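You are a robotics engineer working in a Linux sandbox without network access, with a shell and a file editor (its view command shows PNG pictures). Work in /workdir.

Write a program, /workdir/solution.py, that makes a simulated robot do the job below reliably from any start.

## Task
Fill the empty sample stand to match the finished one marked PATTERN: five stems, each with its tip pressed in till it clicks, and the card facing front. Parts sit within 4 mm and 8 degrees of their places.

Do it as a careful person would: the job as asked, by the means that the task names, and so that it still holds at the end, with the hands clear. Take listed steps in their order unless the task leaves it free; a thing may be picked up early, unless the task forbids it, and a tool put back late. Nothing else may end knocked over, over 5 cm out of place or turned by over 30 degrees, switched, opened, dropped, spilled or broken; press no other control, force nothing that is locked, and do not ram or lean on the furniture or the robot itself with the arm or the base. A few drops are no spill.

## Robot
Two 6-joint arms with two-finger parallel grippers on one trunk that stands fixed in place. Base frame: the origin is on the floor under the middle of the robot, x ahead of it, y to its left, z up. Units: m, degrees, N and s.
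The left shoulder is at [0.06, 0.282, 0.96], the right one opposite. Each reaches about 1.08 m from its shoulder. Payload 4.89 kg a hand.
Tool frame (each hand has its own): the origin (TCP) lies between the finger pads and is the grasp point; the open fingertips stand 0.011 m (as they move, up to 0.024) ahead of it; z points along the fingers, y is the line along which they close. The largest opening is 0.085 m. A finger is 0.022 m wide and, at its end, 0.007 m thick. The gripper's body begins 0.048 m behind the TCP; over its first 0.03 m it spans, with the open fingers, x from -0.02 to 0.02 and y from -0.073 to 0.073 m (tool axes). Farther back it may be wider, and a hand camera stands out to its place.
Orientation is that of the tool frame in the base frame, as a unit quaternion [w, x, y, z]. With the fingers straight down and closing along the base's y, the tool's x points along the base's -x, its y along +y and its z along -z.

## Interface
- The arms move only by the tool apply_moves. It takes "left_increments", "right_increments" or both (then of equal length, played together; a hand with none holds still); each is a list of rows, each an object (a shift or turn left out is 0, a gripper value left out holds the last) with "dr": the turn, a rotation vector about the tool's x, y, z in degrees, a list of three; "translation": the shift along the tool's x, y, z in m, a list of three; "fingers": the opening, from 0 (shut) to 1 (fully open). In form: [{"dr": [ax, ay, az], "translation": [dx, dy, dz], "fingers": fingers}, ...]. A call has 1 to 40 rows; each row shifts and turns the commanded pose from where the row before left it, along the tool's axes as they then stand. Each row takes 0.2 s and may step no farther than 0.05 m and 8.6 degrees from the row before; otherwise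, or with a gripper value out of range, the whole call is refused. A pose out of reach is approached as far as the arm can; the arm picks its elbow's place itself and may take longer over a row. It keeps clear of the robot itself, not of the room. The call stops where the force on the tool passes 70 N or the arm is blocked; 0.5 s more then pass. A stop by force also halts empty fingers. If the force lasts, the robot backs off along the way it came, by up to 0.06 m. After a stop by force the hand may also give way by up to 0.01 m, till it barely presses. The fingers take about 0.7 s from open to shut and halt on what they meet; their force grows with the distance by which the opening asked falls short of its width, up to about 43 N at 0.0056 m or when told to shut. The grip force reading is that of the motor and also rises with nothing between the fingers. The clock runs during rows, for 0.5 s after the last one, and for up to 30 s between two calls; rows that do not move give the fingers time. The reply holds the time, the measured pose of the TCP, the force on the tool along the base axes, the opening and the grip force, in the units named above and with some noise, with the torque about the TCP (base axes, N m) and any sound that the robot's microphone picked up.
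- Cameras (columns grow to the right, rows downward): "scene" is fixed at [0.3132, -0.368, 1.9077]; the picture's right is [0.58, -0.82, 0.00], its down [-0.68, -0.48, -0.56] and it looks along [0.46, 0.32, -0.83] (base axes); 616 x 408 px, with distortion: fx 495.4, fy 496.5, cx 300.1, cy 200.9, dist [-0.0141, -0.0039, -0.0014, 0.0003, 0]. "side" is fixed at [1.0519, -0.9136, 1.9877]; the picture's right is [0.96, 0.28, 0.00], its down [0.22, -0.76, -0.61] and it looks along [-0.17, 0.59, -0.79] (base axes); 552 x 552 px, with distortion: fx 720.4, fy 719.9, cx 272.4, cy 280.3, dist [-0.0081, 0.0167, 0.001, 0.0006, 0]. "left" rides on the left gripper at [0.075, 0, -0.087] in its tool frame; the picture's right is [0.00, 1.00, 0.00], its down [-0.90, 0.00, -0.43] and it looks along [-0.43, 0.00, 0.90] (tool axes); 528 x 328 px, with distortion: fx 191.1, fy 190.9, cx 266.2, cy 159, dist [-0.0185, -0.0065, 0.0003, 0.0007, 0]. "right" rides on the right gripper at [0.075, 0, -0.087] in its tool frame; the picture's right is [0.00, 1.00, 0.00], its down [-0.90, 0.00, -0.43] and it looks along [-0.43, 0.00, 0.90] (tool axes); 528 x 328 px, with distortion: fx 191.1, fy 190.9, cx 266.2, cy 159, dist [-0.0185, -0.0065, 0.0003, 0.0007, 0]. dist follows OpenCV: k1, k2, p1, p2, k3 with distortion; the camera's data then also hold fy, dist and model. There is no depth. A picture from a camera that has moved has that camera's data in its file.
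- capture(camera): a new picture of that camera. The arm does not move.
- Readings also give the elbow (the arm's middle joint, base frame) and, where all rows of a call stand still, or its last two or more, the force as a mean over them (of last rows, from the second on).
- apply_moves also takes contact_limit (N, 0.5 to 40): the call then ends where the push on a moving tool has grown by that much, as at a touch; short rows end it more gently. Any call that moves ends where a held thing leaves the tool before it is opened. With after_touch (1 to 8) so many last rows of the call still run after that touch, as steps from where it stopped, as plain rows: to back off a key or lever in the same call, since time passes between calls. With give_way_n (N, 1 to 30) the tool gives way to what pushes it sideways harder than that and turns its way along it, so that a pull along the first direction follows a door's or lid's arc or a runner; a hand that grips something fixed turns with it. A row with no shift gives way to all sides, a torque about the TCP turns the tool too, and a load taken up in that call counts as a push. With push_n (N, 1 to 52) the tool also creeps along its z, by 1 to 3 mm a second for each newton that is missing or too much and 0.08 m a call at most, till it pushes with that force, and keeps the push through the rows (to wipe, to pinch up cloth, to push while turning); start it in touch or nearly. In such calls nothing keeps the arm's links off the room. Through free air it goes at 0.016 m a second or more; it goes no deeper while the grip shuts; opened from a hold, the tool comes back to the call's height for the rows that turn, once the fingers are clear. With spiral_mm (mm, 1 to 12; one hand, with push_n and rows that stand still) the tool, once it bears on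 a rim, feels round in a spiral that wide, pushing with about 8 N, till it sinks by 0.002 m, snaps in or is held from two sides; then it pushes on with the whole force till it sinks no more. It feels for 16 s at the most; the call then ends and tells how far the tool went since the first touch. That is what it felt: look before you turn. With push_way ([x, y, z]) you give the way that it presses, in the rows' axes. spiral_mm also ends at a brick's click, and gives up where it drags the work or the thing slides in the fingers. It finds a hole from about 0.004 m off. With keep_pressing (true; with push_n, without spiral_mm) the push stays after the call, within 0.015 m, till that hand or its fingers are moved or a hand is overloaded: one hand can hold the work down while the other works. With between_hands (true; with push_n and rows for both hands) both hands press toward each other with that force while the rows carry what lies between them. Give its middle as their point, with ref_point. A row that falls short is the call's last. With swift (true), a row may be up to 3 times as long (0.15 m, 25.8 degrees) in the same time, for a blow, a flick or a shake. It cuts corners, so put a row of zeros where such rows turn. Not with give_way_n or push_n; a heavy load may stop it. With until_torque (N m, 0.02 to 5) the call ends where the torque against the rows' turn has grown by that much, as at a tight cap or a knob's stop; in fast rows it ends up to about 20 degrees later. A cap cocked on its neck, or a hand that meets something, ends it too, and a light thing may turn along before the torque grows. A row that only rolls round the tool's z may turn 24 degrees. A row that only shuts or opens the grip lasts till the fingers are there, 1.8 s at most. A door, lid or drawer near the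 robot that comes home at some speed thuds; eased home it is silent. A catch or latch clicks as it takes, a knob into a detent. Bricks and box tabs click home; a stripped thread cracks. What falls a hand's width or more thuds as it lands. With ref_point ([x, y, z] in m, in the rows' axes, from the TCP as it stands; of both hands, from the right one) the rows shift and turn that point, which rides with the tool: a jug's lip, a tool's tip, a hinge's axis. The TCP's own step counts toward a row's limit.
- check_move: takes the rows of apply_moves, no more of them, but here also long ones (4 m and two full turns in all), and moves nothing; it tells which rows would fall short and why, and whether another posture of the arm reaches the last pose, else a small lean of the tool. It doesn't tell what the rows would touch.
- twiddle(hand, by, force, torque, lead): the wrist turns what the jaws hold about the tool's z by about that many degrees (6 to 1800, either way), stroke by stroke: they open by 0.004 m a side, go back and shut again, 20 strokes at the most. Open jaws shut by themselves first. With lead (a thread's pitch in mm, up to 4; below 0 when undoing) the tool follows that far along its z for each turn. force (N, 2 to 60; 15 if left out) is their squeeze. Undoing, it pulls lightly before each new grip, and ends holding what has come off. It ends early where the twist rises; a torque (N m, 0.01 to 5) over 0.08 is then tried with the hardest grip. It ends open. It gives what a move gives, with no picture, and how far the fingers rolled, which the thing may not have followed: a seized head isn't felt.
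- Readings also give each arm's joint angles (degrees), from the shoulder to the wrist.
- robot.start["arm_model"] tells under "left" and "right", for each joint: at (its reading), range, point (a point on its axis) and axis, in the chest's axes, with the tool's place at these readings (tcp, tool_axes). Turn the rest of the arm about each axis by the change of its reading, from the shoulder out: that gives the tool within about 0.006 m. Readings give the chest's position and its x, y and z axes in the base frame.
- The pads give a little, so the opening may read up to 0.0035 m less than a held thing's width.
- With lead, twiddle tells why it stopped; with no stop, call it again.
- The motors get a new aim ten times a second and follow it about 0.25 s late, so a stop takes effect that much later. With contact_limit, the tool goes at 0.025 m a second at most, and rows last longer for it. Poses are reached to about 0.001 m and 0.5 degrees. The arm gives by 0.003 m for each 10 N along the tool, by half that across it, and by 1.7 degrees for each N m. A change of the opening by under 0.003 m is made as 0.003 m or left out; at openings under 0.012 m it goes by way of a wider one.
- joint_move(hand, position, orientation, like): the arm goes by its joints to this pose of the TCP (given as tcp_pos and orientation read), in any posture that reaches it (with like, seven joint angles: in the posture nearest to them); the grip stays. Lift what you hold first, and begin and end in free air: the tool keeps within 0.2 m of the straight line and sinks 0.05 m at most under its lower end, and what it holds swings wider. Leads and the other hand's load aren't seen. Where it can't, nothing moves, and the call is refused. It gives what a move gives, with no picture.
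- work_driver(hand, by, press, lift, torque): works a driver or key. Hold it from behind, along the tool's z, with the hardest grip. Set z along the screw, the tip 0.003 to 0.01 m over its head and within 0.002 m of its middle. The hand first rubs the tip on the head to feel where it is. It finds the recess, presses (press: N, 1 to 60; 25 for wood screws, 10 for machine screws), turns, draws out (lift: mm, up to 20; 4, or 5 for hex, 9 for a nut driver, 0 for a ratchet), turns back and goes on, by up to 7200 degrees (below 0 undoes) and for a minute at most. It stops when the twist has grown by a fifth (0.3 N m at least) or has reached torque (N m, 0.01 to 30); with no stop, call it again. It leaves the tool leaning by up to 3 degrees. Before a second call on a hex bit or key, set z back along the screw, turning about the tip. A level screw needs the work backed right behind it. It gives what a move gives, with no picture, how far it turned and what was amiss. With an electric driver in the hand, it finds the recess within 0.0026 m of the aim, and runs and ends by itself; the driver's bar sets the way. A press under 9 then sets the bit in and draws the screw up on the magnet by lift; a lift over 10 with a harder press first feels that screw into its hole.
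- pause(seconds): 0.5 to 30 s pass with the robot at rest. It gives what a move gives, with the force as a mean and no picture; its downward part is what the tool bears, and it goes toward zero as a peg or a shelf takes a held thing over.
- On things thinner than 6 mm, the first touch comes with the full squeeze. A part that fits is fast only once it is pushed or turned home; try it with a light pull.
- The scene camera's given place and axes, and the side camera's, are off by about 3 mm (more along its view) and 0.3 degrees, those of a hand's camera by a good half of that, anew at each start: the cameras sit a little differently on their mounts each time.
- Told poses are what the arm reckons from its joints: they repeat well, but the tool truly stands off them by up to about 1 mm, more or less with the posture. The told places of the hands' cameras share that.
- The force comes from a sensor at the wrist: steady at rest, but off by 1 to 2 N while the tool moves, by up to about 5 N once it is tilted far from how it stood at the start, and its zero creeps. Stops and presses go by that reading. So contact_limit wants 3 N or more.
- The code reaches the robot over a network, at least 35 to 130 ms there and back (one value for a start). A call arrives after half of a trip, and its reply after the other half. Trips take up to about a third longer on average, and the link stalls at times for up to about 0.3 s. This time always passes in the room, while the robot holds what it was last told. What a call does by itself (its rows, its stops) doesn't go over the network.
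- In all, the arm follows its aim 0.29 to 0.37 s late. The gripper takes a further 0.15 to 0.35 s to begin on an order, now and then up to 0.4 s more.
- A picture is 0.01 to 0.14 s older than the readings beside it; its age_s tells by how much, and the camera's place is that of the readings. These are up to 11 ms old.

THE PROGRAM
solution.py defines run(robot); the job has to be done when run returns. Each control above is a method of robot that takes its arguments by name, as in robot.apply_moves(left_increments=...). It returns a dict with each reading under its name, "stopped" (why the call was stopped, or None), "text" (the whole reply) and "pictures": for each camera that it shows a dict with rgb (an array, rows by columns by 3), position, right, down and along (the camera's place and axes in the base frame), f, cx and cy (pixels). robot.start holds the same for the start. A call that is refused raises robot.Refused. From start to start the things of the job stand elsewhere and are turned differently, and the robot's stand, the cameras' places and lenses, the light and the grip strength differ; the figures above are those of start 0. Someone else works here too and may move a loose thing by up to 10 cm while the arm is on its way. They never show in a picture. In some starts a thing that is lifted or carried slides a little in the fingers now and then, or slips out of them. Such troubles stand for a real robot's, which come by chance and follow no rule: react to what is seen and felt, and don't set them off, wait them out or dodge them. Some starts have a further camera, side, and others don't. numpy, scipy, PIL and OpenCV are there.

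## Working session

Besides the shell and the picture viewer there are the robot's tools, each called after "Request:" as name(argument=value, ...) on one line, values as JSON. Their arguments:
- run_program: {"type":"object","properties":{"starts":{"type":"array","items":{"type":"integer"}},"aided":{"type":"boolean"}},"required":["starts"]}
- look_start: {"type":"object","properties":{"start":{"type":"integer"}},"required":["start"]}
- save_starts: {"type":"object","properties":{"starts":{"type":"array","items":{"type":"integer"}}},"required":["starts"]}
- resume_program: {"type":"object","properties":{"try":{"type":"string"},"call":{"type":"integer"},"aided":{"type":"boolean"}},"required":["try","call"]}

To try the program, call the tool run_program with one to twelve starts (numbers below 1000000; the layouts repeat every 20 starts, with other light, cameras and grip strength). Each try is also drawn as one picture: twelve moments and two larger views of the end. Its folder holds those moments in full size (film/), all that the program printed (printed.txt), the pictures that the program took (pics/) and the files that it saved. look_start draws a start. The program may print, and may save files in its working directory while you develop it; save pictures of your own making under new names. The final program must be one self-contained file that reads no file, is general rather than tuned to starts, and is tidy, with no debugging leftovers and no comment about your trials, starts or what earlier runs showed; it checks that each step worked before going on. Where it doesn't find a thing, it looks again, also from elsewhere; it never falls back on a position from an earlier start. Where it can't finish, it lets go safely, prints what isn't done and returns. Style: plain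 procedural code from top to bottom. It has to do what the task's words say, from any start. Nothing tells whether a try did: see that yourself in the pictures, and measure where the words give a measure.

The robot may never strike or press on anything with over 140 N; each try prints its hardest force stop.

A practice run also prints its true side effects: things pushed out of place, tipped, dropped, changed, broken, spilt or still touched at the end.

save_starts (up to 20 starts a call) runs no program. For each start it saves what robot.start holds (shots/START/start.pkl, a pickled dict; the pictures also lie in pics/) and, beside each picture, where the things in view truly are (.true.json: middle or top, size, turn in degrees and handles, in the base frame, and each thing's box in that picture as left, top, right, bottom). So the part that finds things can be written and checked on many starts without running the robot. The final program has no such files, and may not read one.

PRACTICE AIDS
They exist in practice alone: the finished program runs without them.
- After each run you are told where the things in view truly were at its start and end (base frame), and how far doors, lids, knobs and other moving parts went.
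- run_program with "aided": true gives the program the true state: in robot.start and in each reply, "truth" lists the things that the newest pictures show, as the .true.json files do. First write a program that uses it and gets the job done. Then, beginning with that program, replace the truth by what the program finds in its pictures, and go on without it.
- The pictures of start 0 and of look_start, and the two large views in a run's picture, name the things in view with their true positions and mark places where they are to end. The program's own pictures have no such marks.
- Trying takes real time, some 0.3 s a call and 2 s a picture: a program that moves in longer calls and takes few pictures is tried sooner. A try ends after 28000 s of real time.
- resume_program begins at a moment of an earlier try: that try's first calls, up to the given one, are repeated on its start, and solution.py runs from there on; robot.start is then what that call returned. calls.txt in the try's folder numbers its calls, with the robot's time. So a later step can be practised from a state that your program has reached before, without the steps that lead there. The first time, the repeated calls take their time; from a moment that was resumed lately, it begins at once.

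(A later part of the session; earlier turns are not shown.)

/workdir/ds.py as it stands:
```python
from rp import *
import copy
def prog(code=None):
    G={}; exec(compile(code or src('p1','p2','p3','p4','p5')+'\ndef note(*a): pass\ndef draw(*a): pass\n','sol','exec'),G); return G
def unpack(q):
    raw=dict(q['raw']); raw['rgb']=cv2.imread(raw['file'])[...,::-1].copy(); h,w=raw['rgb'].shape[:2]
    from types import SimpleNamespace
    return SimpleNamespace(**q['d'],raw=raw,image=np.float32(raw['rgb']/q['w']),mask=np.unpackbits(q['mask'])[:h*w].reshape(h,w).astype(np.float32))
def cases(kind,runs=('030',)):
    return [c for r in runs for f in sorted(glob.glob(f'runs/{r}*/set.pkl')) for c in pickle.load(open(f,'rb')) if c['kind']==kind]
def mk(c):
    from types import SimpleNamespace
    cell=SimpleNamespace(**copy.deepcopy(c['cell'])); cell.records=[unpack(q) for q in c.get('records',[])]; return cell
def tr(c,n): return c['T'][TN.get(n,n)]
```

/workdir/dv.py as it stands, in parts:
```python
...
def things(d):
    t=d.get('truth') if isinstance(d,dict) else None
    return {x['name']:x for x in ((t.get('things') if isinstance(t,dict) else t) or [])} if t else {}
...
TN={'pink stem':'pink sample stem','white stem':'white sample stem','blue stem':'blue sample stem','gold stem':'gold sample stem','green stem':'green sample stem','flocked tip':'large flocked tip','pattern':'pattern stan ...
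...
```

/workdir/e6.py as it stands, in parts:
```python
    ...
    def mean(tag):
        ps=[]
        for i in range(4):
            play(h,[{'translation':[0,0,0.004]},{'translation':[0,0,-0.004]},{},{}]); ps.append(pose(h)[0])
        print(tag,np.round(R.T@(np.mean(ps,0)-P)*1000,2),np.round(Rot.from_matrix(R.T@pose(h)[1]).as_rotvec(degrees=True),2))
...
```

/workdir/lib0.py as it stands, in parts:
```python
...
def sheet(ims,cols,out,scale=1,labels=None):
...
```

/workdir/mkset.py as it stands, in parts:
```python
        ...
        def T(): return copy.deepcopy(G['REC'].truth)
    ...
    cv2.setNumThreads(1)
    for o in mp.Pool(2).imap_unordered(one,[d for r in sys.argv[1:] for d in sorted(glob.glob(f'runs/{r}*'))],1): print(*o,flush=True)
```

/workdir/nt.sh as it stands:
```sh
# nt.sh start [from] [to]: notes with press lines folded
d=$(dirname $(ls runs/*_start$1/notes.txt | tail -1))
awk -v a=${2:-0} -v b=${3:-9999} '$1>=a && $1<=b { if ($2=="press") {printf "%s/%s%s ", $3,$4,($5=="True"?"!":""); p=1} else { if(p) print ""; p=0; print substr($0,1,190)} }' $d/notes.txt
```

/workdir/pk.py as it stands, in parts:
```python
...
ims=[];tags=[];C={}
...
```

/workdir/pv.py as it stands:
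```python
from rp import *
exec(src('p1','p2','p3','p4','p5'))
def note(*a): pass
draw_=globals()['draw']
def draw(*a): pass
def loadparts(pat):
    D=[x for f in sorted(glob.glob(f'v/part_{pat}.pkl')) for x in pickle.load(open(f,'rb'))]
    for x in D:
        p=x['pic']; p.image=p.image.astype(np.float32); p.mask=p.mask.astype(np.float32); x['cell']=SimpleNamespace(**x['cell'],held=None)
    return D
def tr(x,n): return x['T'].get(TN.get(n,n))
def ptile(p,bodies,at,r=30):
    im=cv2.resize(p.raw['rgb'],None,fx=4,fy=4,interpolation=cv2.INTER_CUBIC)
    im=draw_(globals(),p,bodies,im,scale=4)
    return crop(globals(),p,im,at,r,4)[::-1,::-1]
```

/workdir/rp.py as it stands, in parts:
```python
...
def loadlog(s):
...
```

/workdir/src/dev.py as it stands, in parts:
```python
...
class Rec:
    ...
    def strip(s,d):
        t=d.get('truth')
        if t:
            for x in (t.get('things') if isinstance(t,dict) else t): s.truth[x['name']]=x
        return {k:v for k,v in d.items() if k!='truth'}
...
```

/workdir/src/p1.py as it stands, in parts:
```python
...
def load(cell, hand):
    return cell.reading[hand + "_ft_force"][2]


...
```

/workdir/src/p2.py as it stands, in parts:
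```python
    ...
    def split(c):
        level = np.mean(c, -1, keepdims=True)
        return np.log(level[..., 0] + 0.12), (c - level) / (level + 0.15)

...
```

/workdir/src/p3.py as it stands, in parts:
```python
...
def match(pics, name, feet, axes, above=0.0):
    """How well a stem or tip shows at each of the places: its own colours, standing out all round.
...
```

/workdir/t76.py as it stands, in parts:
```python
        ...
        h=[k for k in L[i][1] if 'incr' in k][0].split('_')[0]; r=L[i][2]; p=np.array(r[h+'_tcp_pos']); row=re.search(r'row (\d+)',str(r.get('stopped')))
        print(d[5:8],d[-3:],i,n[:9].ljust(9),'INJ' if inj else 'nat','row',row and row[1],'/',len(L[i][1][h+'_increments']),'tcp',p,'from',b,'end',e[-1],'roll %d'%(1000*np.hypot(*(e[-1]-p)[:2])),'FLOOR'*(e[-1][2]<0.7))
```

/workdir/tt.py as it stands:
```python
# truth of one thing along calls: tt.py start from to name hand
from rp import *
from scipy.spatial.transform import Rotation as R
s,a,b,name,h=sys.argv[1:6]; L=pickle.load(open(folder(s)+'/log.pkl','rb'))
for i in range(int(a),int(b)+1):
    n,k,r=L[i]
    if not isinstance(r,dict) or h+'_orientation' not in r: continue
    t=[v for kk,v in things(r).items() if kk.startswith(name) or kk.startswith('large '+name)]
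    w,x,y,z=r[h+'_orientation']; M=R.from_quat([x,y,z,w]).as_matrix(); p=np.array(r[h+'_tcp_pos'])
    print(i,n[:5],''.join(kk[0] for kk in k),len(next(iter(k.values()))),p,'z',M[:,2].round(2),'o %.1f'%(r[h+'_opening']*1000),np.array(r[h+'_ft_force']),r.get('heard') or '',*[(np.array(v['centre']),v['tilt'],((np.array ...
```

```bash
cd /workdir; sed -i "s/'FLOOR'\*(e\[-1\]\[2\]<0.7)/'FLOOR'*int(e[-1][2]<0.7)/" t76.py; python3 t76.py > t76.out; grep -c INJ t76.out; grep -c nat t76.out; grep FLOOR t76.out; echo; grep nat t76.out | cut -c1-140; echo; grep INJ t76.out | awk '{print $4,$(NF)}' | sort | awk '{a[$1]=a[$1]" "$2} END{for(k in a)print k,a[k]}'
```

```text
68
29
030 178 763 lip brush INJ row None / 29 tcp [ 0.802 -0.204  0.901] from [ 0.754 -0.098  0.779] end [ 0.662 -0.448  0.004] roll 280 FLOOR
036 245 110 blue stem nat row 12 / 22 tcp [ 0.768 -0.093  0.932] from [0.775 0.021 0.809] end [ 0.647 -0.083  0.009] roll 121 FLOOR

026 124 79 white ste nat row 7 / 19 tcp [0.776 0.329 0.934] from [0.774 0.388 0.809] end [0.767 0.385 0.789] roll 57 
026 124 133 blue stem nat row 5 / 5 tcp [0.848 0.034 0.843] from [0.861 0.028 0.842] end [0.879 0.028 0.782] roll 31 
026 128 489 steel bal nat row 18 / 29 tcp [ 0.743 -0.073  0.902] from [ 0.846 -0.034  0.879] end [ 0.76  -0.062  0.754] roll 20 
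026 128 569 steel bal nat row 3 / 25 tcp [ 0.755 -0.06   0.874] from [ 0.76  -0.063  0.78 ] end [ 0.721 -0.038  0.754] roll 40 
026 133 218 flocked t nat row 5 / 5 tcp [ 0.716 -0.424  0.802] from [ 0.731 -0.423  0.775] end [ 0.68  -0.41   0.755] roll 38 
026 133 284 steel bal nat row 6 / 18 tcp [ 0.727 -0.344  0.911] from [ 0.731 -0.38   0.796] end [ 0.698 -0.319  0.754] roll 38 
026 149 222 green ste nat row 6 / 6 tcp [ 0.745 -0.091  0.874] from [ 0.757 -0.092  0.803] end [ 0.74  -0.091  0.782] roll 5 
028 140 195 white ste nat row 8 / 19 tcp [0.774 0.14  0.931] from [0.758 0.249 0.809] end [0.735 0.289 0.759] roll 153 
028 140 278 flocked t nat row 14 / 18 tcp [ 0.835 -0.194  0.907] from [ 0.831 -0.465  0.798] end [ 0.866 -0.189  0.774] roll 31 
028 147 595 pink stem nat row 7 / 30 tcp [0.625 0.169 0.934] from [0.648 0.188 0.785] end [ 0.595 -0.004  0.761] roll 175 
030 160 169 gold stem nat row 21 / 21 tcp [ 0.836 -0.149  0.872] from [0.755 0.202 0.809] end [ 0.799 -0.161  0.759] roll 39 
030 160 272 mascara b nat row None / 8 tcp [ 0.751 -0.227  0.814] from [ 0.833 -0.123  0.774] end [ 0.833 -0.123  0.773] roll 132 
030 166 525 pink stem nat row 5 / 5 tcp [0.851 0.134 0.841] from [0.858 0.123 0.842] end [0.85  0.138 0.782] roll 3 
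030 177 235 silicone  nat row 24 / 26 tcp [ 0.73  -0.065  0.85 ] from [ 0.799 -0.361  0.78 ] end [ 0.72  -0.098  0.756] roll 34 
031 180 374 flocked t nat row 7 / 21 tcp [ 0.804 -0.388  0.908] from [ 0.819 -0.467  0.791] end [ 0.79  -0.428  0.775] roll 42 
031 187 105 blue stem nat row 16 / 16 tcp [0.632 0.109 0.871] from [0.565 0.25  0.809] end [0.626 0.108 0.781] roll 6 
032 202 631 silicone  nat row 27 / 30 tcp [ 0.573 -0.45   0.774] from [ 0.573 -0.45   0.806] end [ 0.537 -0.528  0.756] roll 86 
033 190 58 pink stem nat row 16 / 20 tcp [0.661 0.036 0.932] from [0.617 0.146 0.809] end [0.649 0.023 0.768] roll 17 
033 190 92 pink stem nat row 25 / 25 tcp [0.667 0.013 0.866] from [0.649 0.023 0.793] end [0.692 0.015 0.782] roll 25 
033 190 175 blue stem nat row 8 / 17 tcp [ 0.604 -0.002  0.931] from [0.619 0.1   0.809] end [ 0.627 -0.04   0.759] roll 44 
033 190 502 card      nat row 5 / 16 tcp [ 0.751 -0.305  0.965] from [ 0.757 -0.348  0.833] end [ 0.757 -0.348  0.808] roll 42 
033 197 764 card      nat row 6 / 30 tcp [0.854 0.008 1.017] from [0.857 0.053 0.818] end [0.721 0.031 0.751] roll 135 
034 208 144 green ste nat row 6 / 24 tcp [0.712 0.244 0.931] from [0.717 0.288 0.809] end [0.764 0.295 0.763] roll 72 
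034 210 127 gold stem nat row 5 / 23 tcp [0.603 0.215 0.931] from [0.614 0.238 0.809] end [0.625 0.234 0.789] roll 29 
034 213 211 silicone  nat row 8 / 35 tcp [ 0.645 -0.478  0.902] from [ 0.645 -0.531  0.78 ] end [ 0.665 -0.497  0.756] roll 27 
034 213 246 silicone  nat row 21 / 30 tcp [ 0.676 -0.211  0.785] from [ 0.677 -0.209  0.807] end [ 0.684 -0.203  0.756] roll 11 
035 224 492 mascara b nat row 4 / 5 tcp [ 0.931 -0.125  0.786] from [ 0.934 -0.122  0.755] end [ 0.937 -0.121  0.754] roll 7 
036 241 239 mascara b nat row 5 / 32 tcp [ 0.75  -0.157  0.904] from [ 0.755 -0.154  0.78 ] end [ 0.785 -0.11   0.754] roll 58 
036 245 110 blue stem nat row 12 / 22 tcp [ 0.768 -0.093  0.932] from [0.775 0.021 0.809] end [ 0.647 -0.083  0.009] roll 121 FLOOR

gold  10 12 12 17 26 53 68
lip  23 37 46 53 77 83 87 FLOOR
white  10 10 11 11 12 13 22 23
pink  11 13 13 14 14 27 28 66 94
flocked  123 17 22 27 67
steel  11 19 42
card  0 1 17 2 33 58 96
mascara  23 58
silicone  106 17 32 38 57 6
green  10 106 12 28 3 45
blue  11 12 15 23 26 51 6
```

```bash
cd /workdir; sh nt.sh 244 0 930 | grep 'mas\|SETB\|width\|suspects' | grep -v standing | cut -c1-170; python3 ev.py 036 244; for r in 026 028 030 031 033 034 036; do python3 ev.py $r | grep 'JUMP stand\|JUMP tip b\|JUMP stem b\|JUMP patt' | sed "s/^/$r/"; done
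```

```text
29 pattern [[pin 0 0.465] [whi 1 0.535] [blu 2 0.565] [gol 3 0.446] [gre 4 0.533] [lip 4 0.579] [mas 0 0.459] [sil 1 0.788] [flo 2 0.705] [ste 3 0.474]]
29 suspects [[1.4 0.720 -0.114] [1.4 0.837 -0.441] [1.2 0.931 -0.113] [0.778 0.955 -0.149] [0.631 0.961 0.193] [0.564 0.927 0.174]]
35 fits 3 [[lip 1.7] [mas 0.507] [sil 0.676]] lip brush [0.722 -0.123 0.754] [-0.271 0.961 0.052] None
35 fits 3 [[mas 0.304] [sil 0.259]] mascara brush [0.707 -0.122 0.754] [0.413 0.908 -0.070] None
41 fits 3 [[mas 0.255] [sil 1.5]] silicone tip [0.836 -0.441 0.756] [0.628 -0.740 -0.242] None
41 fits 3 [[mas 0.143]] mascara brush [0.828 -0.446 0.754] [-0.726 0.684 -0.070] None
47 fits 3 [[mas 1.5]] mascara brush [0.931 -0.119 0.754] [-0.112 -0.991 -0.070] None
54 width 6.4
77 width 6.4
100 width 6.4
123 width 6.4
146 width 6.4
173 width 10.8
196 width 10.4
229 width 9.6
260 width 12.0
292 width 7.2
359 width 2.0
384 sight mascara brush 1.8 [1.6 -0.253 0.000]
387 pick mascara brush right True 2.1
389 width 0.000
390 SETBACK the fingers did not get hold of the mascara brush
408 suspects [[1.2 0.934 -0.116] [0.967 0.903 -0.140] [0.940 0.957 -0.152] [0.760 0.904 -0.288] [0.754 0.901 -0.321] [0.733 0.903 -0.222]]
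412 fits 2 [[mas 1.4]] mascara brush [0.935 -0.120 0.754] [-0.153 -0.986 -0.070] None
414 sight mascara brush 0.154 [7.8 7.6 -0.000]
414 SETBACK the mascara brush is no longer where it was
432 suspects [[0.913 1.0 -0.119] [0.605 0.907 0.127] [0.204 0.924 -0.129] [0.467 0.966 -0.030] [0.456 0.934 0.411] [0.451 0.922 0.205]]
436 fits 2 [[mas 0.683]] mascara brush [1.0 -0.125 0.754] [0.827 0.558 -0.070] None
443 fits 3 [[mas 0.573]] mascara brush [0.893 0.134 0.774] [0.992 -0.105 -0.070] None
451 fits 3 [[mas 1.0]] mascara brush [0.995 -0.003 0.754] [0.091 0.993 -0.070] None
457 fits 3 [[mas 0.635]] mascara brush [0.949 0.414 0.754] [-0.990 0.120 -0.070] None
479 suspects [[0.738 0.930 0.148] [0.676 0.931 0.124] [0.631 0.889 0.175] [0.598 0.963 0.427] [0.419 0.886 -0.102] [0.394 0.808 0.333]]
483 fits 2 [[mas 0.683]] mascara brush [0.894 0.135 0.798] [-0.624 0.106 0.774] None
489 fits 3 [[mas 0.508]] mascara brush [0.913 0.113 0.774] [-0.156 0.985 -0.070] None
495 fits 3 [[mas 0.585]] mascara brush [0.914 0.198 0.754] [-0.977 0.202 -0.070] None
501 fits 3 [[mas 0.784]] mascara brush [0.951 0.397 0.765] [0.233 -0.816 -0.528] None
503 sight mascara brush 1.4 [-3.2 1.1 -0.000]
506 sight mascara brush 1.8 [3.1 0.028 0.000]
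509 sight mascara brush 1.4 [-1.8 0.759 -0.000]
512 sight mascara brush 1.7 [1.9 -2.1 -0.000]
514 pick mascara brush right True 66.3
515 width 0
516 SETBACK the fingers did not get hold of the mascara brush
534 suspects [[0.814 1.0 0.219] [0.656 0.969 -0.029] [0.485 0.894 0.124] [0.457 0.933 0.411] [0.453 0.900 -0.069] [0.440 0.930 0.205]]
539 fits 2 [[mas 0.528]] mascara brush [0.993 0.240 0.760] [0.034 -0.998 -0.052] None
547 fits 3 [[mas 0.735]] mascara brush [0.995 -0.000 0.754] [0.046 -0.997 -0.070] None
553 fits 3 [[mas 0.550]] mascara brush [0.865 0.136 0.754] [-0.995 -0.068 -0.070] None
559 fits 3 [[mas 0.610]] mascara brush [0.949 0.414 0.754] [-0.991 0.111 -0.070] None
581 suspects [[0.704 0.930 0.148] [0.683 0.930 0.126] [0.566 0.952 0.426] [0.541 0.873 0.417] [0.405 0.885 -0.102] [0.388 0.807 0.277]]
585 fits 2 [[mas 0.731]] mascara brush [0.890 0.136 0.800] [0.710 -0.138 -0.691] None
589 fits 2 [[mas 0.902]] mascara brush [0.901 0.139 0.763] [0.742 -0.314 -0.593] None
595 fits 3 [[mas 0.650]] mascara brush [0.953 0.399 0.764] [-0.067 0.938 0.341] None
601 fits 3 [[mas 0.524]] mascara brush [0.888 0.400 0.774] [0.021 0.997 -0.070] None
606 pick mascara brush left False -3.2
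608 width 0.000
609 SETBACK the fingers did not get hold of the mascara brush
627 suspects [[0.842 0.916 0.132] [0.695 0.975 0.156] [0.482 0.883 -0.099] [0.465 0.924 0.207] [0.464 0.853 0.138] [0.458 0.922 0.412]]
632 fits 2 [[mas 0.703]] mascara brush [0.910 0.100 0.774] [-0.081 0.994 -0.070] None
636 fits 2 [[mas 0.851]] mascara brush [0.995 0.184 0.754] [0.077 -0.995 -0.070] None
643 fits 3 [[mas 0.412]] mascara brush [0.896 -0.076 0.774] [0.731 0.679 -0.070] None
650 fits 3 [[mas 0.601]] mascara brush [0.928 0.222 0.774] [0.213 0.975 -0.070] None
672 suspects [[0.708 0.904 0.150] [0.629 0.930 0.175] [0.616 0.960 0.427] [0.598 0.889 0.174] [0.372 0.808 0.360] [0.365 0.807 0.330]]
678 fits 3 [[mas 0.452]] mascara brush [0.891 0.117 0.774] [-0.261 -0.963 -0.070] None
682 fits 2 [[mas 0.576]] mascara brush [0.923 0.199 0.774] [0.997 -0.042 -0.070] None
688 fits 3 [[mas 0.364]] mascara brush [0.938 0.414 0.774] [-0.997 0.033 -0.070] None
694 fits 3 [[mas 0.667]] mascara brush [0.919 0.198 0.754] [0.995 0.069 -0.070] None
696 sight mascara brush 1.7 [0.673 2.2 -0.000]
698 pick mascara brush left True 70.9
699 width 0
700 SETBACK the fingers did not get hold of the mascara brush
718 suspects [[0.768 0.987 0.213] [0.538 0.919 0.130] [0.293 0.906 0.127] [0.486 0.921 0.412] [0.453 0.948 0.420] [0.453 0.886 -0.077]]
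723 fits 2 [[mas 0.964]] mascara brush [0.995 0.244 0.754] [0.122 -0.990 -0.070] None
727 fits 2 [[mas 0.883]] mascara brush [0.910 0.111 0.774] [-0.042 -0.997 -0.070] None
733 fits 3 [[mas 0.515]] mascara brush [0.904 0.418 0.754] [0.991 -0.117 -0.070] None
737 fits 2 [[mas 1.0]] mascara brush [0.945 0.388 0.767] [0.003 -0.762 0.647] None
759 suspects [[0.695 0.930 0.175] [0.663 0.904 0.148] [0.605 0.951 0.426] [0.422 0.885 -0.104] [0.397 0.805 0.244] [0.395 0.864 0.110]]
763 fits 2 [[mas 0.672]] mascara brush [0.899 0.200 0.754] [-0.945 0.319 -0.070] None
769 fits 3 [[mas 0.486]] mascara brush [0.889 0.131 0.768] [0.993 -0.104 0.064] None
776 fits 3 [[mas 0.698]] mascara brush [0.883 -0.084 0.754] [0.998 0.001 -0.070] None
783 fits 3 [[mas 0.581]] mascara brush [0.801 0.250 0.754] [0.043 -0.997 -0.070] None
787 pick mascara brush left True 47.0
788 width 0
789 SETBACK the fingers did not get hold of the mascara brush
807 suspects [[0.724 0.979 0.213] [0.499 0.904 0.126] [0.492 0.921 0.412] [0.454 0.925 0.205] [0.418 0.898 -0.072] [0.408 0.960 0.177]]
812 fits 2 [[mas 0.915]] mascara brush [0.993 0.238 0.754] [-0.039 0.997 -0.070] None
816 fits 2 [[mas 0.646]] mascara brush [0.890 0.129 0.787] [0.000 0.000 1.0] None
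822 fits 3 [[mas 0.412]] mascara brush [0.934 0.414 0.774] [0.993 -0.095 -0.070] None
828 fits 3 [[mas 0.746]] mascara brush [0.927 0.222 0.774] [0.125 0.990 -0.070] None
850 suspects [[0.679 0.930 0.175] [0.665 0.889 0.175] [0.655 0.904 0.150] [0.542 0.949 0.426] [0.504 0.960 0.187] [0.401 0.808 0.358]]
854 fits 2 [[mas 0.652]] mascara brush [0.921 0.200 0.774] [0.998 -0.005 -0.070] None
860 fits 3 [[mas 0.586]] mascara brush [0.892 0.199 0.754] [-0.969 0.236 -0.070] None
866 fits 3 [[mas 0.422]] mascara brush [0.889 0.130 0.768] [0.982 -0.081 0.173] None
872 fits 3 [[mas 0.546]] mascara brush [0.953 0.406 0.742] [-0.022 0.606 0.795] None
244
   390 SETBACK the fingers did not get hold of the mascara brush
   413 JUMP mascara brush [ 0.935 -0.121  0.754]->[ 1.011 -0.122  0.754] tilt 94
   414 JUMP mascara brush [ 1.011 -0.122  0.754]->[ 1.02  -0.122  0.754] tilt 94
   414 SETBACK the mascara brush is no longer where it was
   516 SETBACK the fingers did not get hold of the mascara brush
   605 JUMP card [0.9   0.026 0.813]->[0.893 0.026 0.813] tilt 5
   609 SETBACK the fingers did not get hold of the mascara brush
   700 SETBACK the fingers did not get hold of the mascara brush
   789 SETBACK the fingers did not get hold of the mascara brush
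   927 END real 1305.7 cpu 161.0 sim 2170.1
026   470 JUMP tip board [ 0.813 -0.234  0.765]->[ 0.815 -0.223  0.765] tilt 0
028   578 JUMP stem board [0.755 0.156 0.756]->[0.754 0.155 0.766] tilt 2
028   579 JUMP stem board [0.754 0.155 0.766]->[0.755 0.155 0.781] tilt 2
028   580 JUMP stem board [0.755 0.155 0.781]->[0.778 0.093 0.775] tilt 90
028   69 JUMP stand [ 0.699 -0.033  0.765]->[ 0.639 -0.028  0.765] tilt 0
028   643 JUMP stand [0.863 0.037 0.765]->[0.871 0.045 0.765] tilt 0
028   196 JUMP stand [0.856 0.007 0.765]->[ 0.869 -0.005  0.765] tilt 0
031   373 JUMP tip board [ 0.868 -0.386  0.769]->[ 0.867 -0.388  0.775] tilt 10
031   374 JUMP tip board [ 0.867 -0.388  0.775]->[ 0.852 -0.358  0.765] tilt 0
031   335 JUMP tip board [ 0.868 -0.281  0.765]->[ 0.868 -0.282  0.771] tilt 6
031   336 JUMP tip board [ 0.868 -0.282  0.771]->[ 0.868 -0.281  0.765] tilt 0
031   360 JUMP tip board [ 0.866 -0.231  0.765]->[ 0.859 -0.231  0.765] tilt 0
034   404 JUMP stand [0.847 0.089 0.765]->[0.847 0.076 0.765] tilt 0
034   1032 JUMP stand [0.849 0.081 0.765]->[0.849 0.091 0.765] tilt 0
```

```bash
cd /workdir; cat pk.py; python3 tt.py 244 383 390 mas right; python3 tt.py 224 456 463 mas right;  python3 tt.py 224 486 492 mas right; python3 - <<'E'
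from rp import *
L=loadlog('244'); ims=[];lab=[]
for i in (384,410,412,414,434,436,721,723,503):
    n,k,r=L[i]
    for c,p in r['pictures'].items(): ims.append(p['rgb'][::-1,::-1]); lab.append(str(i))
sheet(ims,3,'v/a.png',1,lab)
E
```

```text
# crops of captures round a thing's true place: pk.py start:call:name ...
from pv import *
ims=[];tags=[];C={}
for a in sys.argv[1:]:
    s,i,n=a.split(':'); i=int(i); L=C.setdefault(s,None) or loadlog(s); C[s]=L
    T={}
    for j in range(i+1): T.update(things(L[j][2]))
    n=next(k for k in [*RODS,'card'] if k.startswith(n)); t=T.get(TN.get(n,n)) or next(things(r)[TN.get(n,n)] for _,_,r in L[i:] if TN.get(n,n) in things(r))
    raw=list(L[i][2]['pictures'].values())[0]; p=SimpleNamespace(raw=raw,eye=np.array(raw['position']),axes=np.array([raw['right'],raw['down'],raw['along']]))
    im=cv2.resize(raw['rgb'],None,fx=3,fy=3,interpolation=cv2.INTER_CUBIC); im=np.uint8(255*(im/255)**0.8)
    ims.append(crop(globals(),p,im,t['centre'],52,3)[::-1,::-1]); tags.append('%s:%d'%(s,i))
sheet(ims,4,'v/a.png',1,tags)
383 apply r 31 [ 0.932 -0.108  0.836] z [ 0.03  0.26 -0.96] o 50.0 [-0.3  0.3  0.4]  (array([ 0.931, -0.12 ,  0.754]), 94, array([-34.,   1.,  76.])) 
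385 apply r 4 [ 0.933 -0.115  0.836] z [ 0.03  0.26 -0.96] o 16.8 [-0.5  0.3 -0.4]  (array([ 0.931, -0.12 ,  0.754]), 94, array([-27.,  -1.,  78.])) 
386 apply rc 13 [ 0.932 -0.115  0.785] z [ 0.03  0.26 -0.96] o 16.8 [-1.   0.7  0.1]  (array([ 0.931, -0.12 ,  0.754]), 94, array([-14.,  -1.,  28.])) 
387 apply rc 5 [ 0.932 -0.114  0.779] z [ 0.03  0.26 -0.96] o 16.8 [-0.7  0.8  0.4]  (array([ 0.931, -0.12 ,  0.754]), 94, array([-12.,  -0.,  23.])) stopped in row 5 (right hand): the force
388 apply r 4 [ 0.932 -0.114  0.781] z [ 0.03  0.26 -0.96] o 16.8 [-0.8  0.6  0.4]  (array([ 0.931, -0.12 ,  0.754]), 94, array([-13.,  -1.,  24.])) 
389 apply r 1 [ 0.933 -0.115  0.785] z [ 0.03  0.26 -0.96] o 0.0 [-0.5 -0.6  6.4]  (array([ 0.933, -0.121,  0.755]), 94, array([-14.,   1.,  27.])) 
390 apply r 1 [ 0.933 -0.115  0.785] z [ 0.03  0.26 -0.96] o 16.8 [-0.3  0.4  0.3]  (array([ 0.935, -0.121,  0.754]), 94, array([-14.,   3.,  28.])) 
456 apply r 10 [ 0.932 -0.109  0.837] z [ 0.03  0.25 -0.97] o 50.0 [ 0.2  0.1 -0.4]  (array([ 0.931, -0.12 ,  0.754]), 94, array([32., -0., 77.])) 
458 apply r 30 [ 0.931 -0.114  0.837] z [ 0.03  0.25 -0.97] o 50.0 [-0.2 -0.1 -0.8]  (array([ 0.931, -0.12 ,  0.754]), 94, array([-27.,   1.,  79.])) 
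459 apply r 4 [ 0.931 -0.115  0.837] z [ 0.03  0.25 -0.97] o 16.7 [ 0.   0.2 -0.5]  (array([ 0.931, -0.12 ,  0.754]), 94, array([-26.,   0.,  79.])) 
460 apply rc 13 [ 0.931 -0.115  0.785] z [ 0.03  0.25 -0.97] o 16.7 [-0.1  0.4 -0.3]  (array([ 0.931, -0.12 ,  0.754]), 94, array([-13.,   1.,  29.])) 
461 apply rc 5 [ 0.931 -0.115  0.78 ] z [ 0.03  0.25 -0.97] o 16.7 [ 0.1  0.1 -0.5]  (array([ 0.931, -0.12 ,  0.754]), 94, array([-12.,   1.,  24.])) stopped in row 4 (right hand): the force
462 apply r 4 [ 0.931 -0.115  0.782] z [ 0.03  0.25 -0.97] o 16.7 [ 0.1 -0.3 -0.7]  (array([ 0.931, -0.12 ,  0.754]), 94, array([-12.,   1.,  25.])) 
463 apply r 1 [ 0.931 -0.115  0.782] z [ 0.03  0.25 -0.97] o 16.7 [ 0.4 -0.2 -1. ]  (array([ 0.931, -0.12 ,  0.754]), 94, array([-12.,   1.,  25.])) 
486 apply r 9 [ 0.932 -0.122  0.837] z [ 0.19  0.18 -0.97] o 49.7 [ 0.2  0.3 -0.4]  (array([ 0.931, -0.12 ,  0.754]), 94, array([21.,  2., 81.])) 
488 apply r 4 [ 0.931 -0.125  0.837] z [ 0.19  0.18 -0.97] o 29.5 [ 0.5  0.3 -0.4]  (array([ 0.931, -0.12 ,  0.754]), 94, array([18.,  3., 81.])) 
489 apply rc 13 [ 0.931 -0.125  0.785] z [ 0.19  0.18 -0.97] o 29.5 [ 0.2 -0.2  0.3]  (array([ 0.931, -0.12 ,  0.754]), 94, array([ 5.,  4., 31.])) 
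490 apply rc 5 [ 0.931 -0.125  0.777] z [ 0.19  0.18 -0.97] o 29.5 [ 0.4  0.  -0.1]  (array([ 0.931, -0.12 ,  0.754]), 94, array([ 3.,  3., 23.])) 
491 apply r 1 [ 0.931 -0.125  0.779] z [ 0.19  0.18 -0.97] o 7.6 [0.2 0.5 2.8]  (array([ 0.934, -0.122,  0.755]), 94, array([ 2.,  0., 24.])) 
492 apply r 5 [ 0.931 -0.125  0.786] z [ 0.19  0.18 -0.97] o 0.0 [ 0.5 -0.2 -1.2]  (array([ 0.937, -0.121,  0.754]), 94, array([ 1., -1., 32.])) stopped in row 4 (right hand): the held 
```

View /workdir/v/a.png

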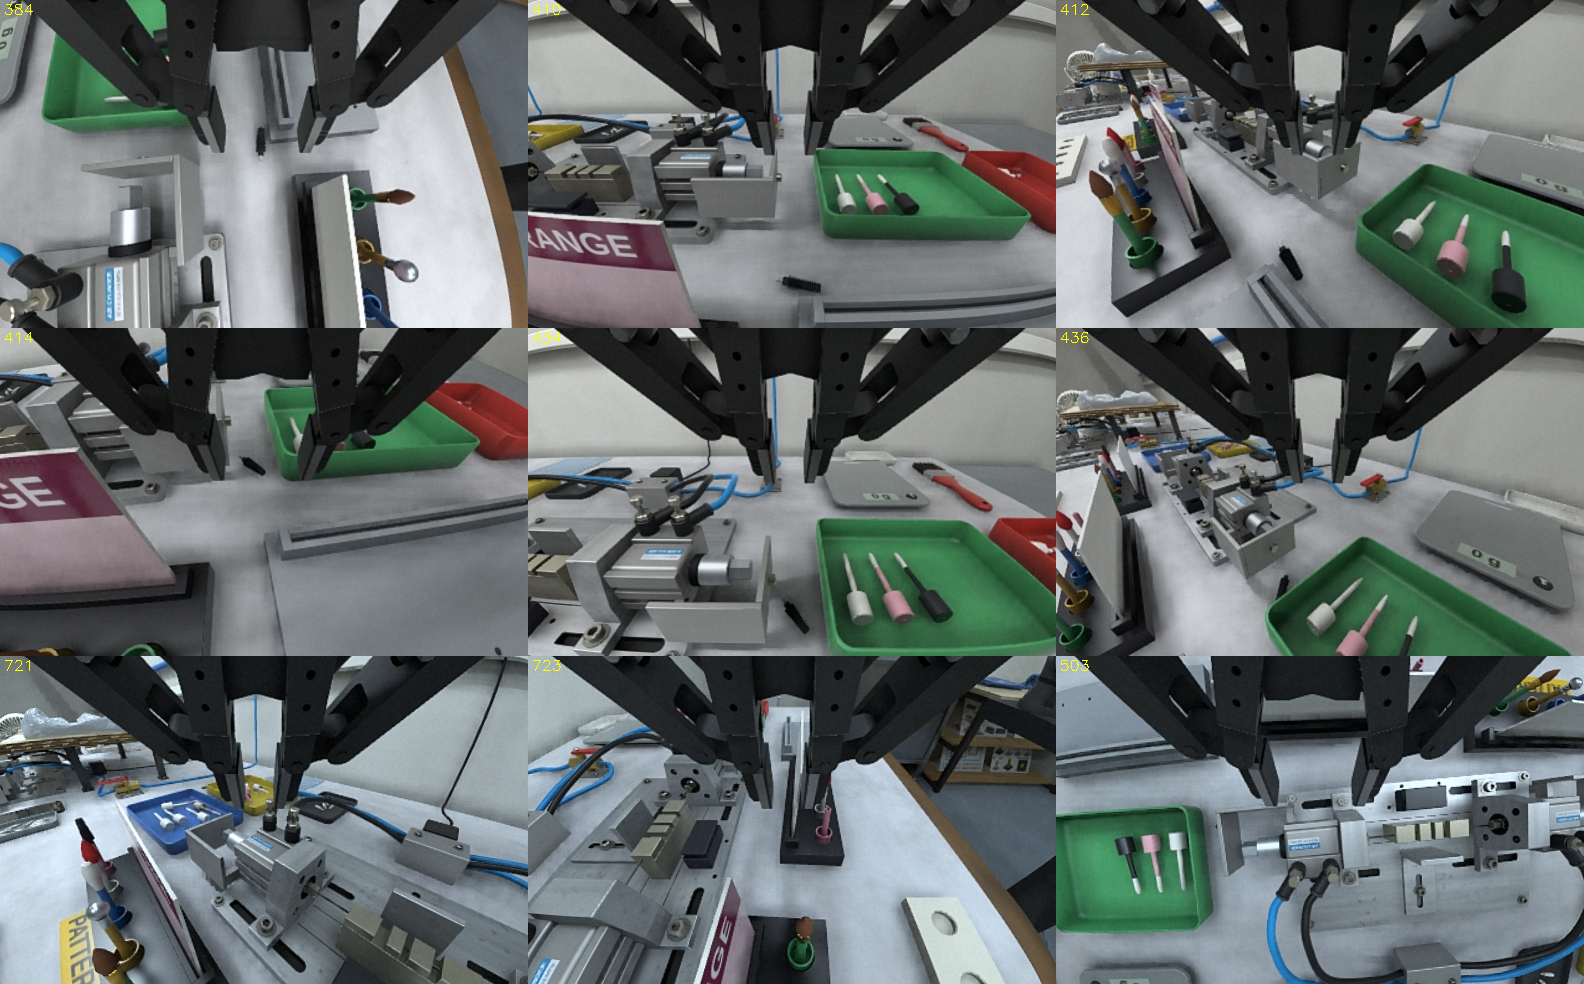

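```bash
cd /workdir; export OMP_NUM_THREADS=1 OPENBLAS_NUM_THREADS=1; sed -i "s/mp.Pool(2).imap/mp.Pool(2,maxtasksperchild=1).imap/" mkset.py; time python3 mkset.py 036_start239 036_start244 035_start224 036_start238 036_start241 036_start245; cat > t71.py <<'E'
from ds import *
C=cases('lineup',sorted({f[5:8] for f in glob.glob('runs/03[1-9]*/set.pkl')}))
for c in C:
    c['Ts']=[{k:{a:v.get(a) for a in('centre','yaw','tilt')} for k,v in T.items()} for T in c['Ts']]
pickle.dump(C,open('lineup.pkl','wb')); print(len(C))
import collections
for n in ('stem','brush','silicone','flocked','steel'):
    print(n,sorted(collections.Counter(c['Ts'][0][TN.get(c['cell']['held'].name,c['cell']['held'].name)]['tilt'] for c in C if n in c['cell']['held'].name).items()))
E
python3 t71.py; python3 - <<'E'
import glob,re,numpy as np
P=[]
for f in glob.glob('/workdir/runs/03[1-9]*/notes.txt'):
    L=[l.split() for l in open(f) if ' press ' in l]
    for j,l in enumerate(L):
        if l[-1]=='True': P.append((max(float(x[2]) for x in L[max(j-2,0):j+1] if int(l[0])-int(x[0])<3),float(l[3]),f[-14:-10]+l[0]))
a=np.array([p[:2] for p in P]); print(len(a),np.percentile(a,[0,5,50,90,97,100],axis=0).T, sorted(P)[-8:])
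E
```

```text
runs/036_start244 104
runs/036_start239 91
runs/036_start238 32
runs/035_start224 50
runs/036_start241 39
runs/036_start245 91
398
stem [(0, 159), (1, 13), (2, 4)]
brush [(0, 2), (1, 32), (2, 16), (3, 10), (4, 7), (5, 3), (7, 1), (173, 1), (176, 1)]
silicone [(0, 1), (1, 8), (2, 5), (3, 2), (4, 3), (5, 6), (6, 2), (7, 3), (8, 3), (10, 1), (12, 1), (17, 1)]
flocked [(0, 15), (1, 8), (2, 8), (3, 2)]
steel [(0, 10), (1, 14), (2, 4), (3, 4), (4, 1), (5, 1)]
198 [[ 8.       8.6      9.6     10.3     10.7     14.3    ]
 [-4.3     -2.2     -0.7095   0.1148   0.59063  4.2    ]] [(10.7, -2.0, 't208266'), (10.7, -0.495, 't182333'), (10.7, -0.464, 't194273'), (10.8, -0.433, 't190489'), (10.8, 0.003, 't245296'), (11.1, -0.445, 't185197'), (13.6, -2.1, 't241353'), (14.3, -0.381, 't197357')]
real	7m0.775s
user	11m28.342s
sys	0m14.383s
```

```bash
cd /workdir; cat > t77.py <<'E'
from rp import *
import re,collections
by=collections.defaultdict(list)
for d in sorted(sum((glob.glob(f'runs/{r}*') for r in sys.argv[1:]),[])):
    if not os.path.exists(d+'/notes.txt'): continue
    L=pickle.load(open(d+'/log.pkl','rb')); N=open(d+'/notes.txt').read().split('\n'); name=None
    for j,l in enumerate(N):
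        m=re.match(r'(\d+) goal (card|\w+ stem|steel ball tip|\w+ \w+)',l)
        if m: name=m[2]; t0=things(L[int(m[1])][2]).get(TN.get(name,name),{}).get('tilt'); first=True
        if ' held ' in l: lean=l.split('[')[-1].strip(']').split()
        if ' peck ' in l and 'stem' not in name and name!='card':
            i=int(l.split()[0]); t=things(L[i][2]).get(TN.get(name,name),{}).get('tilt'); k=j+1
            while ' press ' in N[k]: k+=1
            ok=N[k-1].endswith('True')
            if first or ok: by[name].append((t0,t,ok,d[-3:]+':%d'%i,lean[:2],max(float(x.split()[2]) for x in N[j+1:k]) if k>j+1 else 0))
            first=False
for k,v in by.items():
    print(k,'planned rms %.1f'%np.sqrt(np.mean([min(x[0],15)**2 for x in v])),'corrected rms %.1f'%np.sqrt(np.mean([min(x[1],15)**2 for x in v])))
    print('   ',[x for x in v if x[1]>=4])
E
python3 t77.py 031 033 034 035 036
```

```text
mascara brush planned rms 4.1 corrected rms 3.5
    [(5, 4, True, '185:188', ['0.470', '1.0'], 11.1), (173, 176, False, '195:188', ['-1.2', '-3.9'], 1.0), (176, 179, False, '195:256', ['-0.634', '-7.6'], 8.9), (2, 4, True, '213:188', ['0.125', '-1.9'], 9.9)]
silicone tip planned rms 5.6 corrected rms 3.5
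    [(8, 4, True, '186:209', ['-3.2', '-0.645'], 9.5), (7, 4, True, '199:242', ['-2.3', '0.373'], 9.4), (12, 10, False, '197:247', ['-4.0', '-1.4'], 11.3), (10, 10, False, '197:333', ['-1.5', '-1.9'], 9.3), (10, 9, True, '197:346', ['-1.5', '-1.9'], 14.3), (4, 4, True, '210:270', ['3.0', '-5.8'], 9.1), (7, 7, True, '239:245', ['-0.188', '-0.196'], 10.3), (5, 8, True, '241:340', ['-3.1', '-6.4'], 13.6), (8, 6, True, '244:210', ['1.7', '0.089'], 10.6)]
lip brush planned rms 2.6 corrected rms 2.5
    [(7, 7, False, '192:577', ['1.5', '0.127'], 9.2), (7, 7, True, '192:585', ['1.5', '0.127'], 10.0), (4, 5, True, '208:423', ['-0.632', '-1.3'], 8.7), (0, 9, False, '239:433', ['0.361', '-7.7'], 16.3)]
flocked tip planned rms 1.5 corrected rms 1.3
    [(2, 4, True, '183:269', ['1.8', '3.6'], 10.0)]
steel ball tip planned rms 1.8 corrected rms 1.5
    [(5, 5, True, '186:278', ['-0.079', '-0.544'], 10.3)]
```

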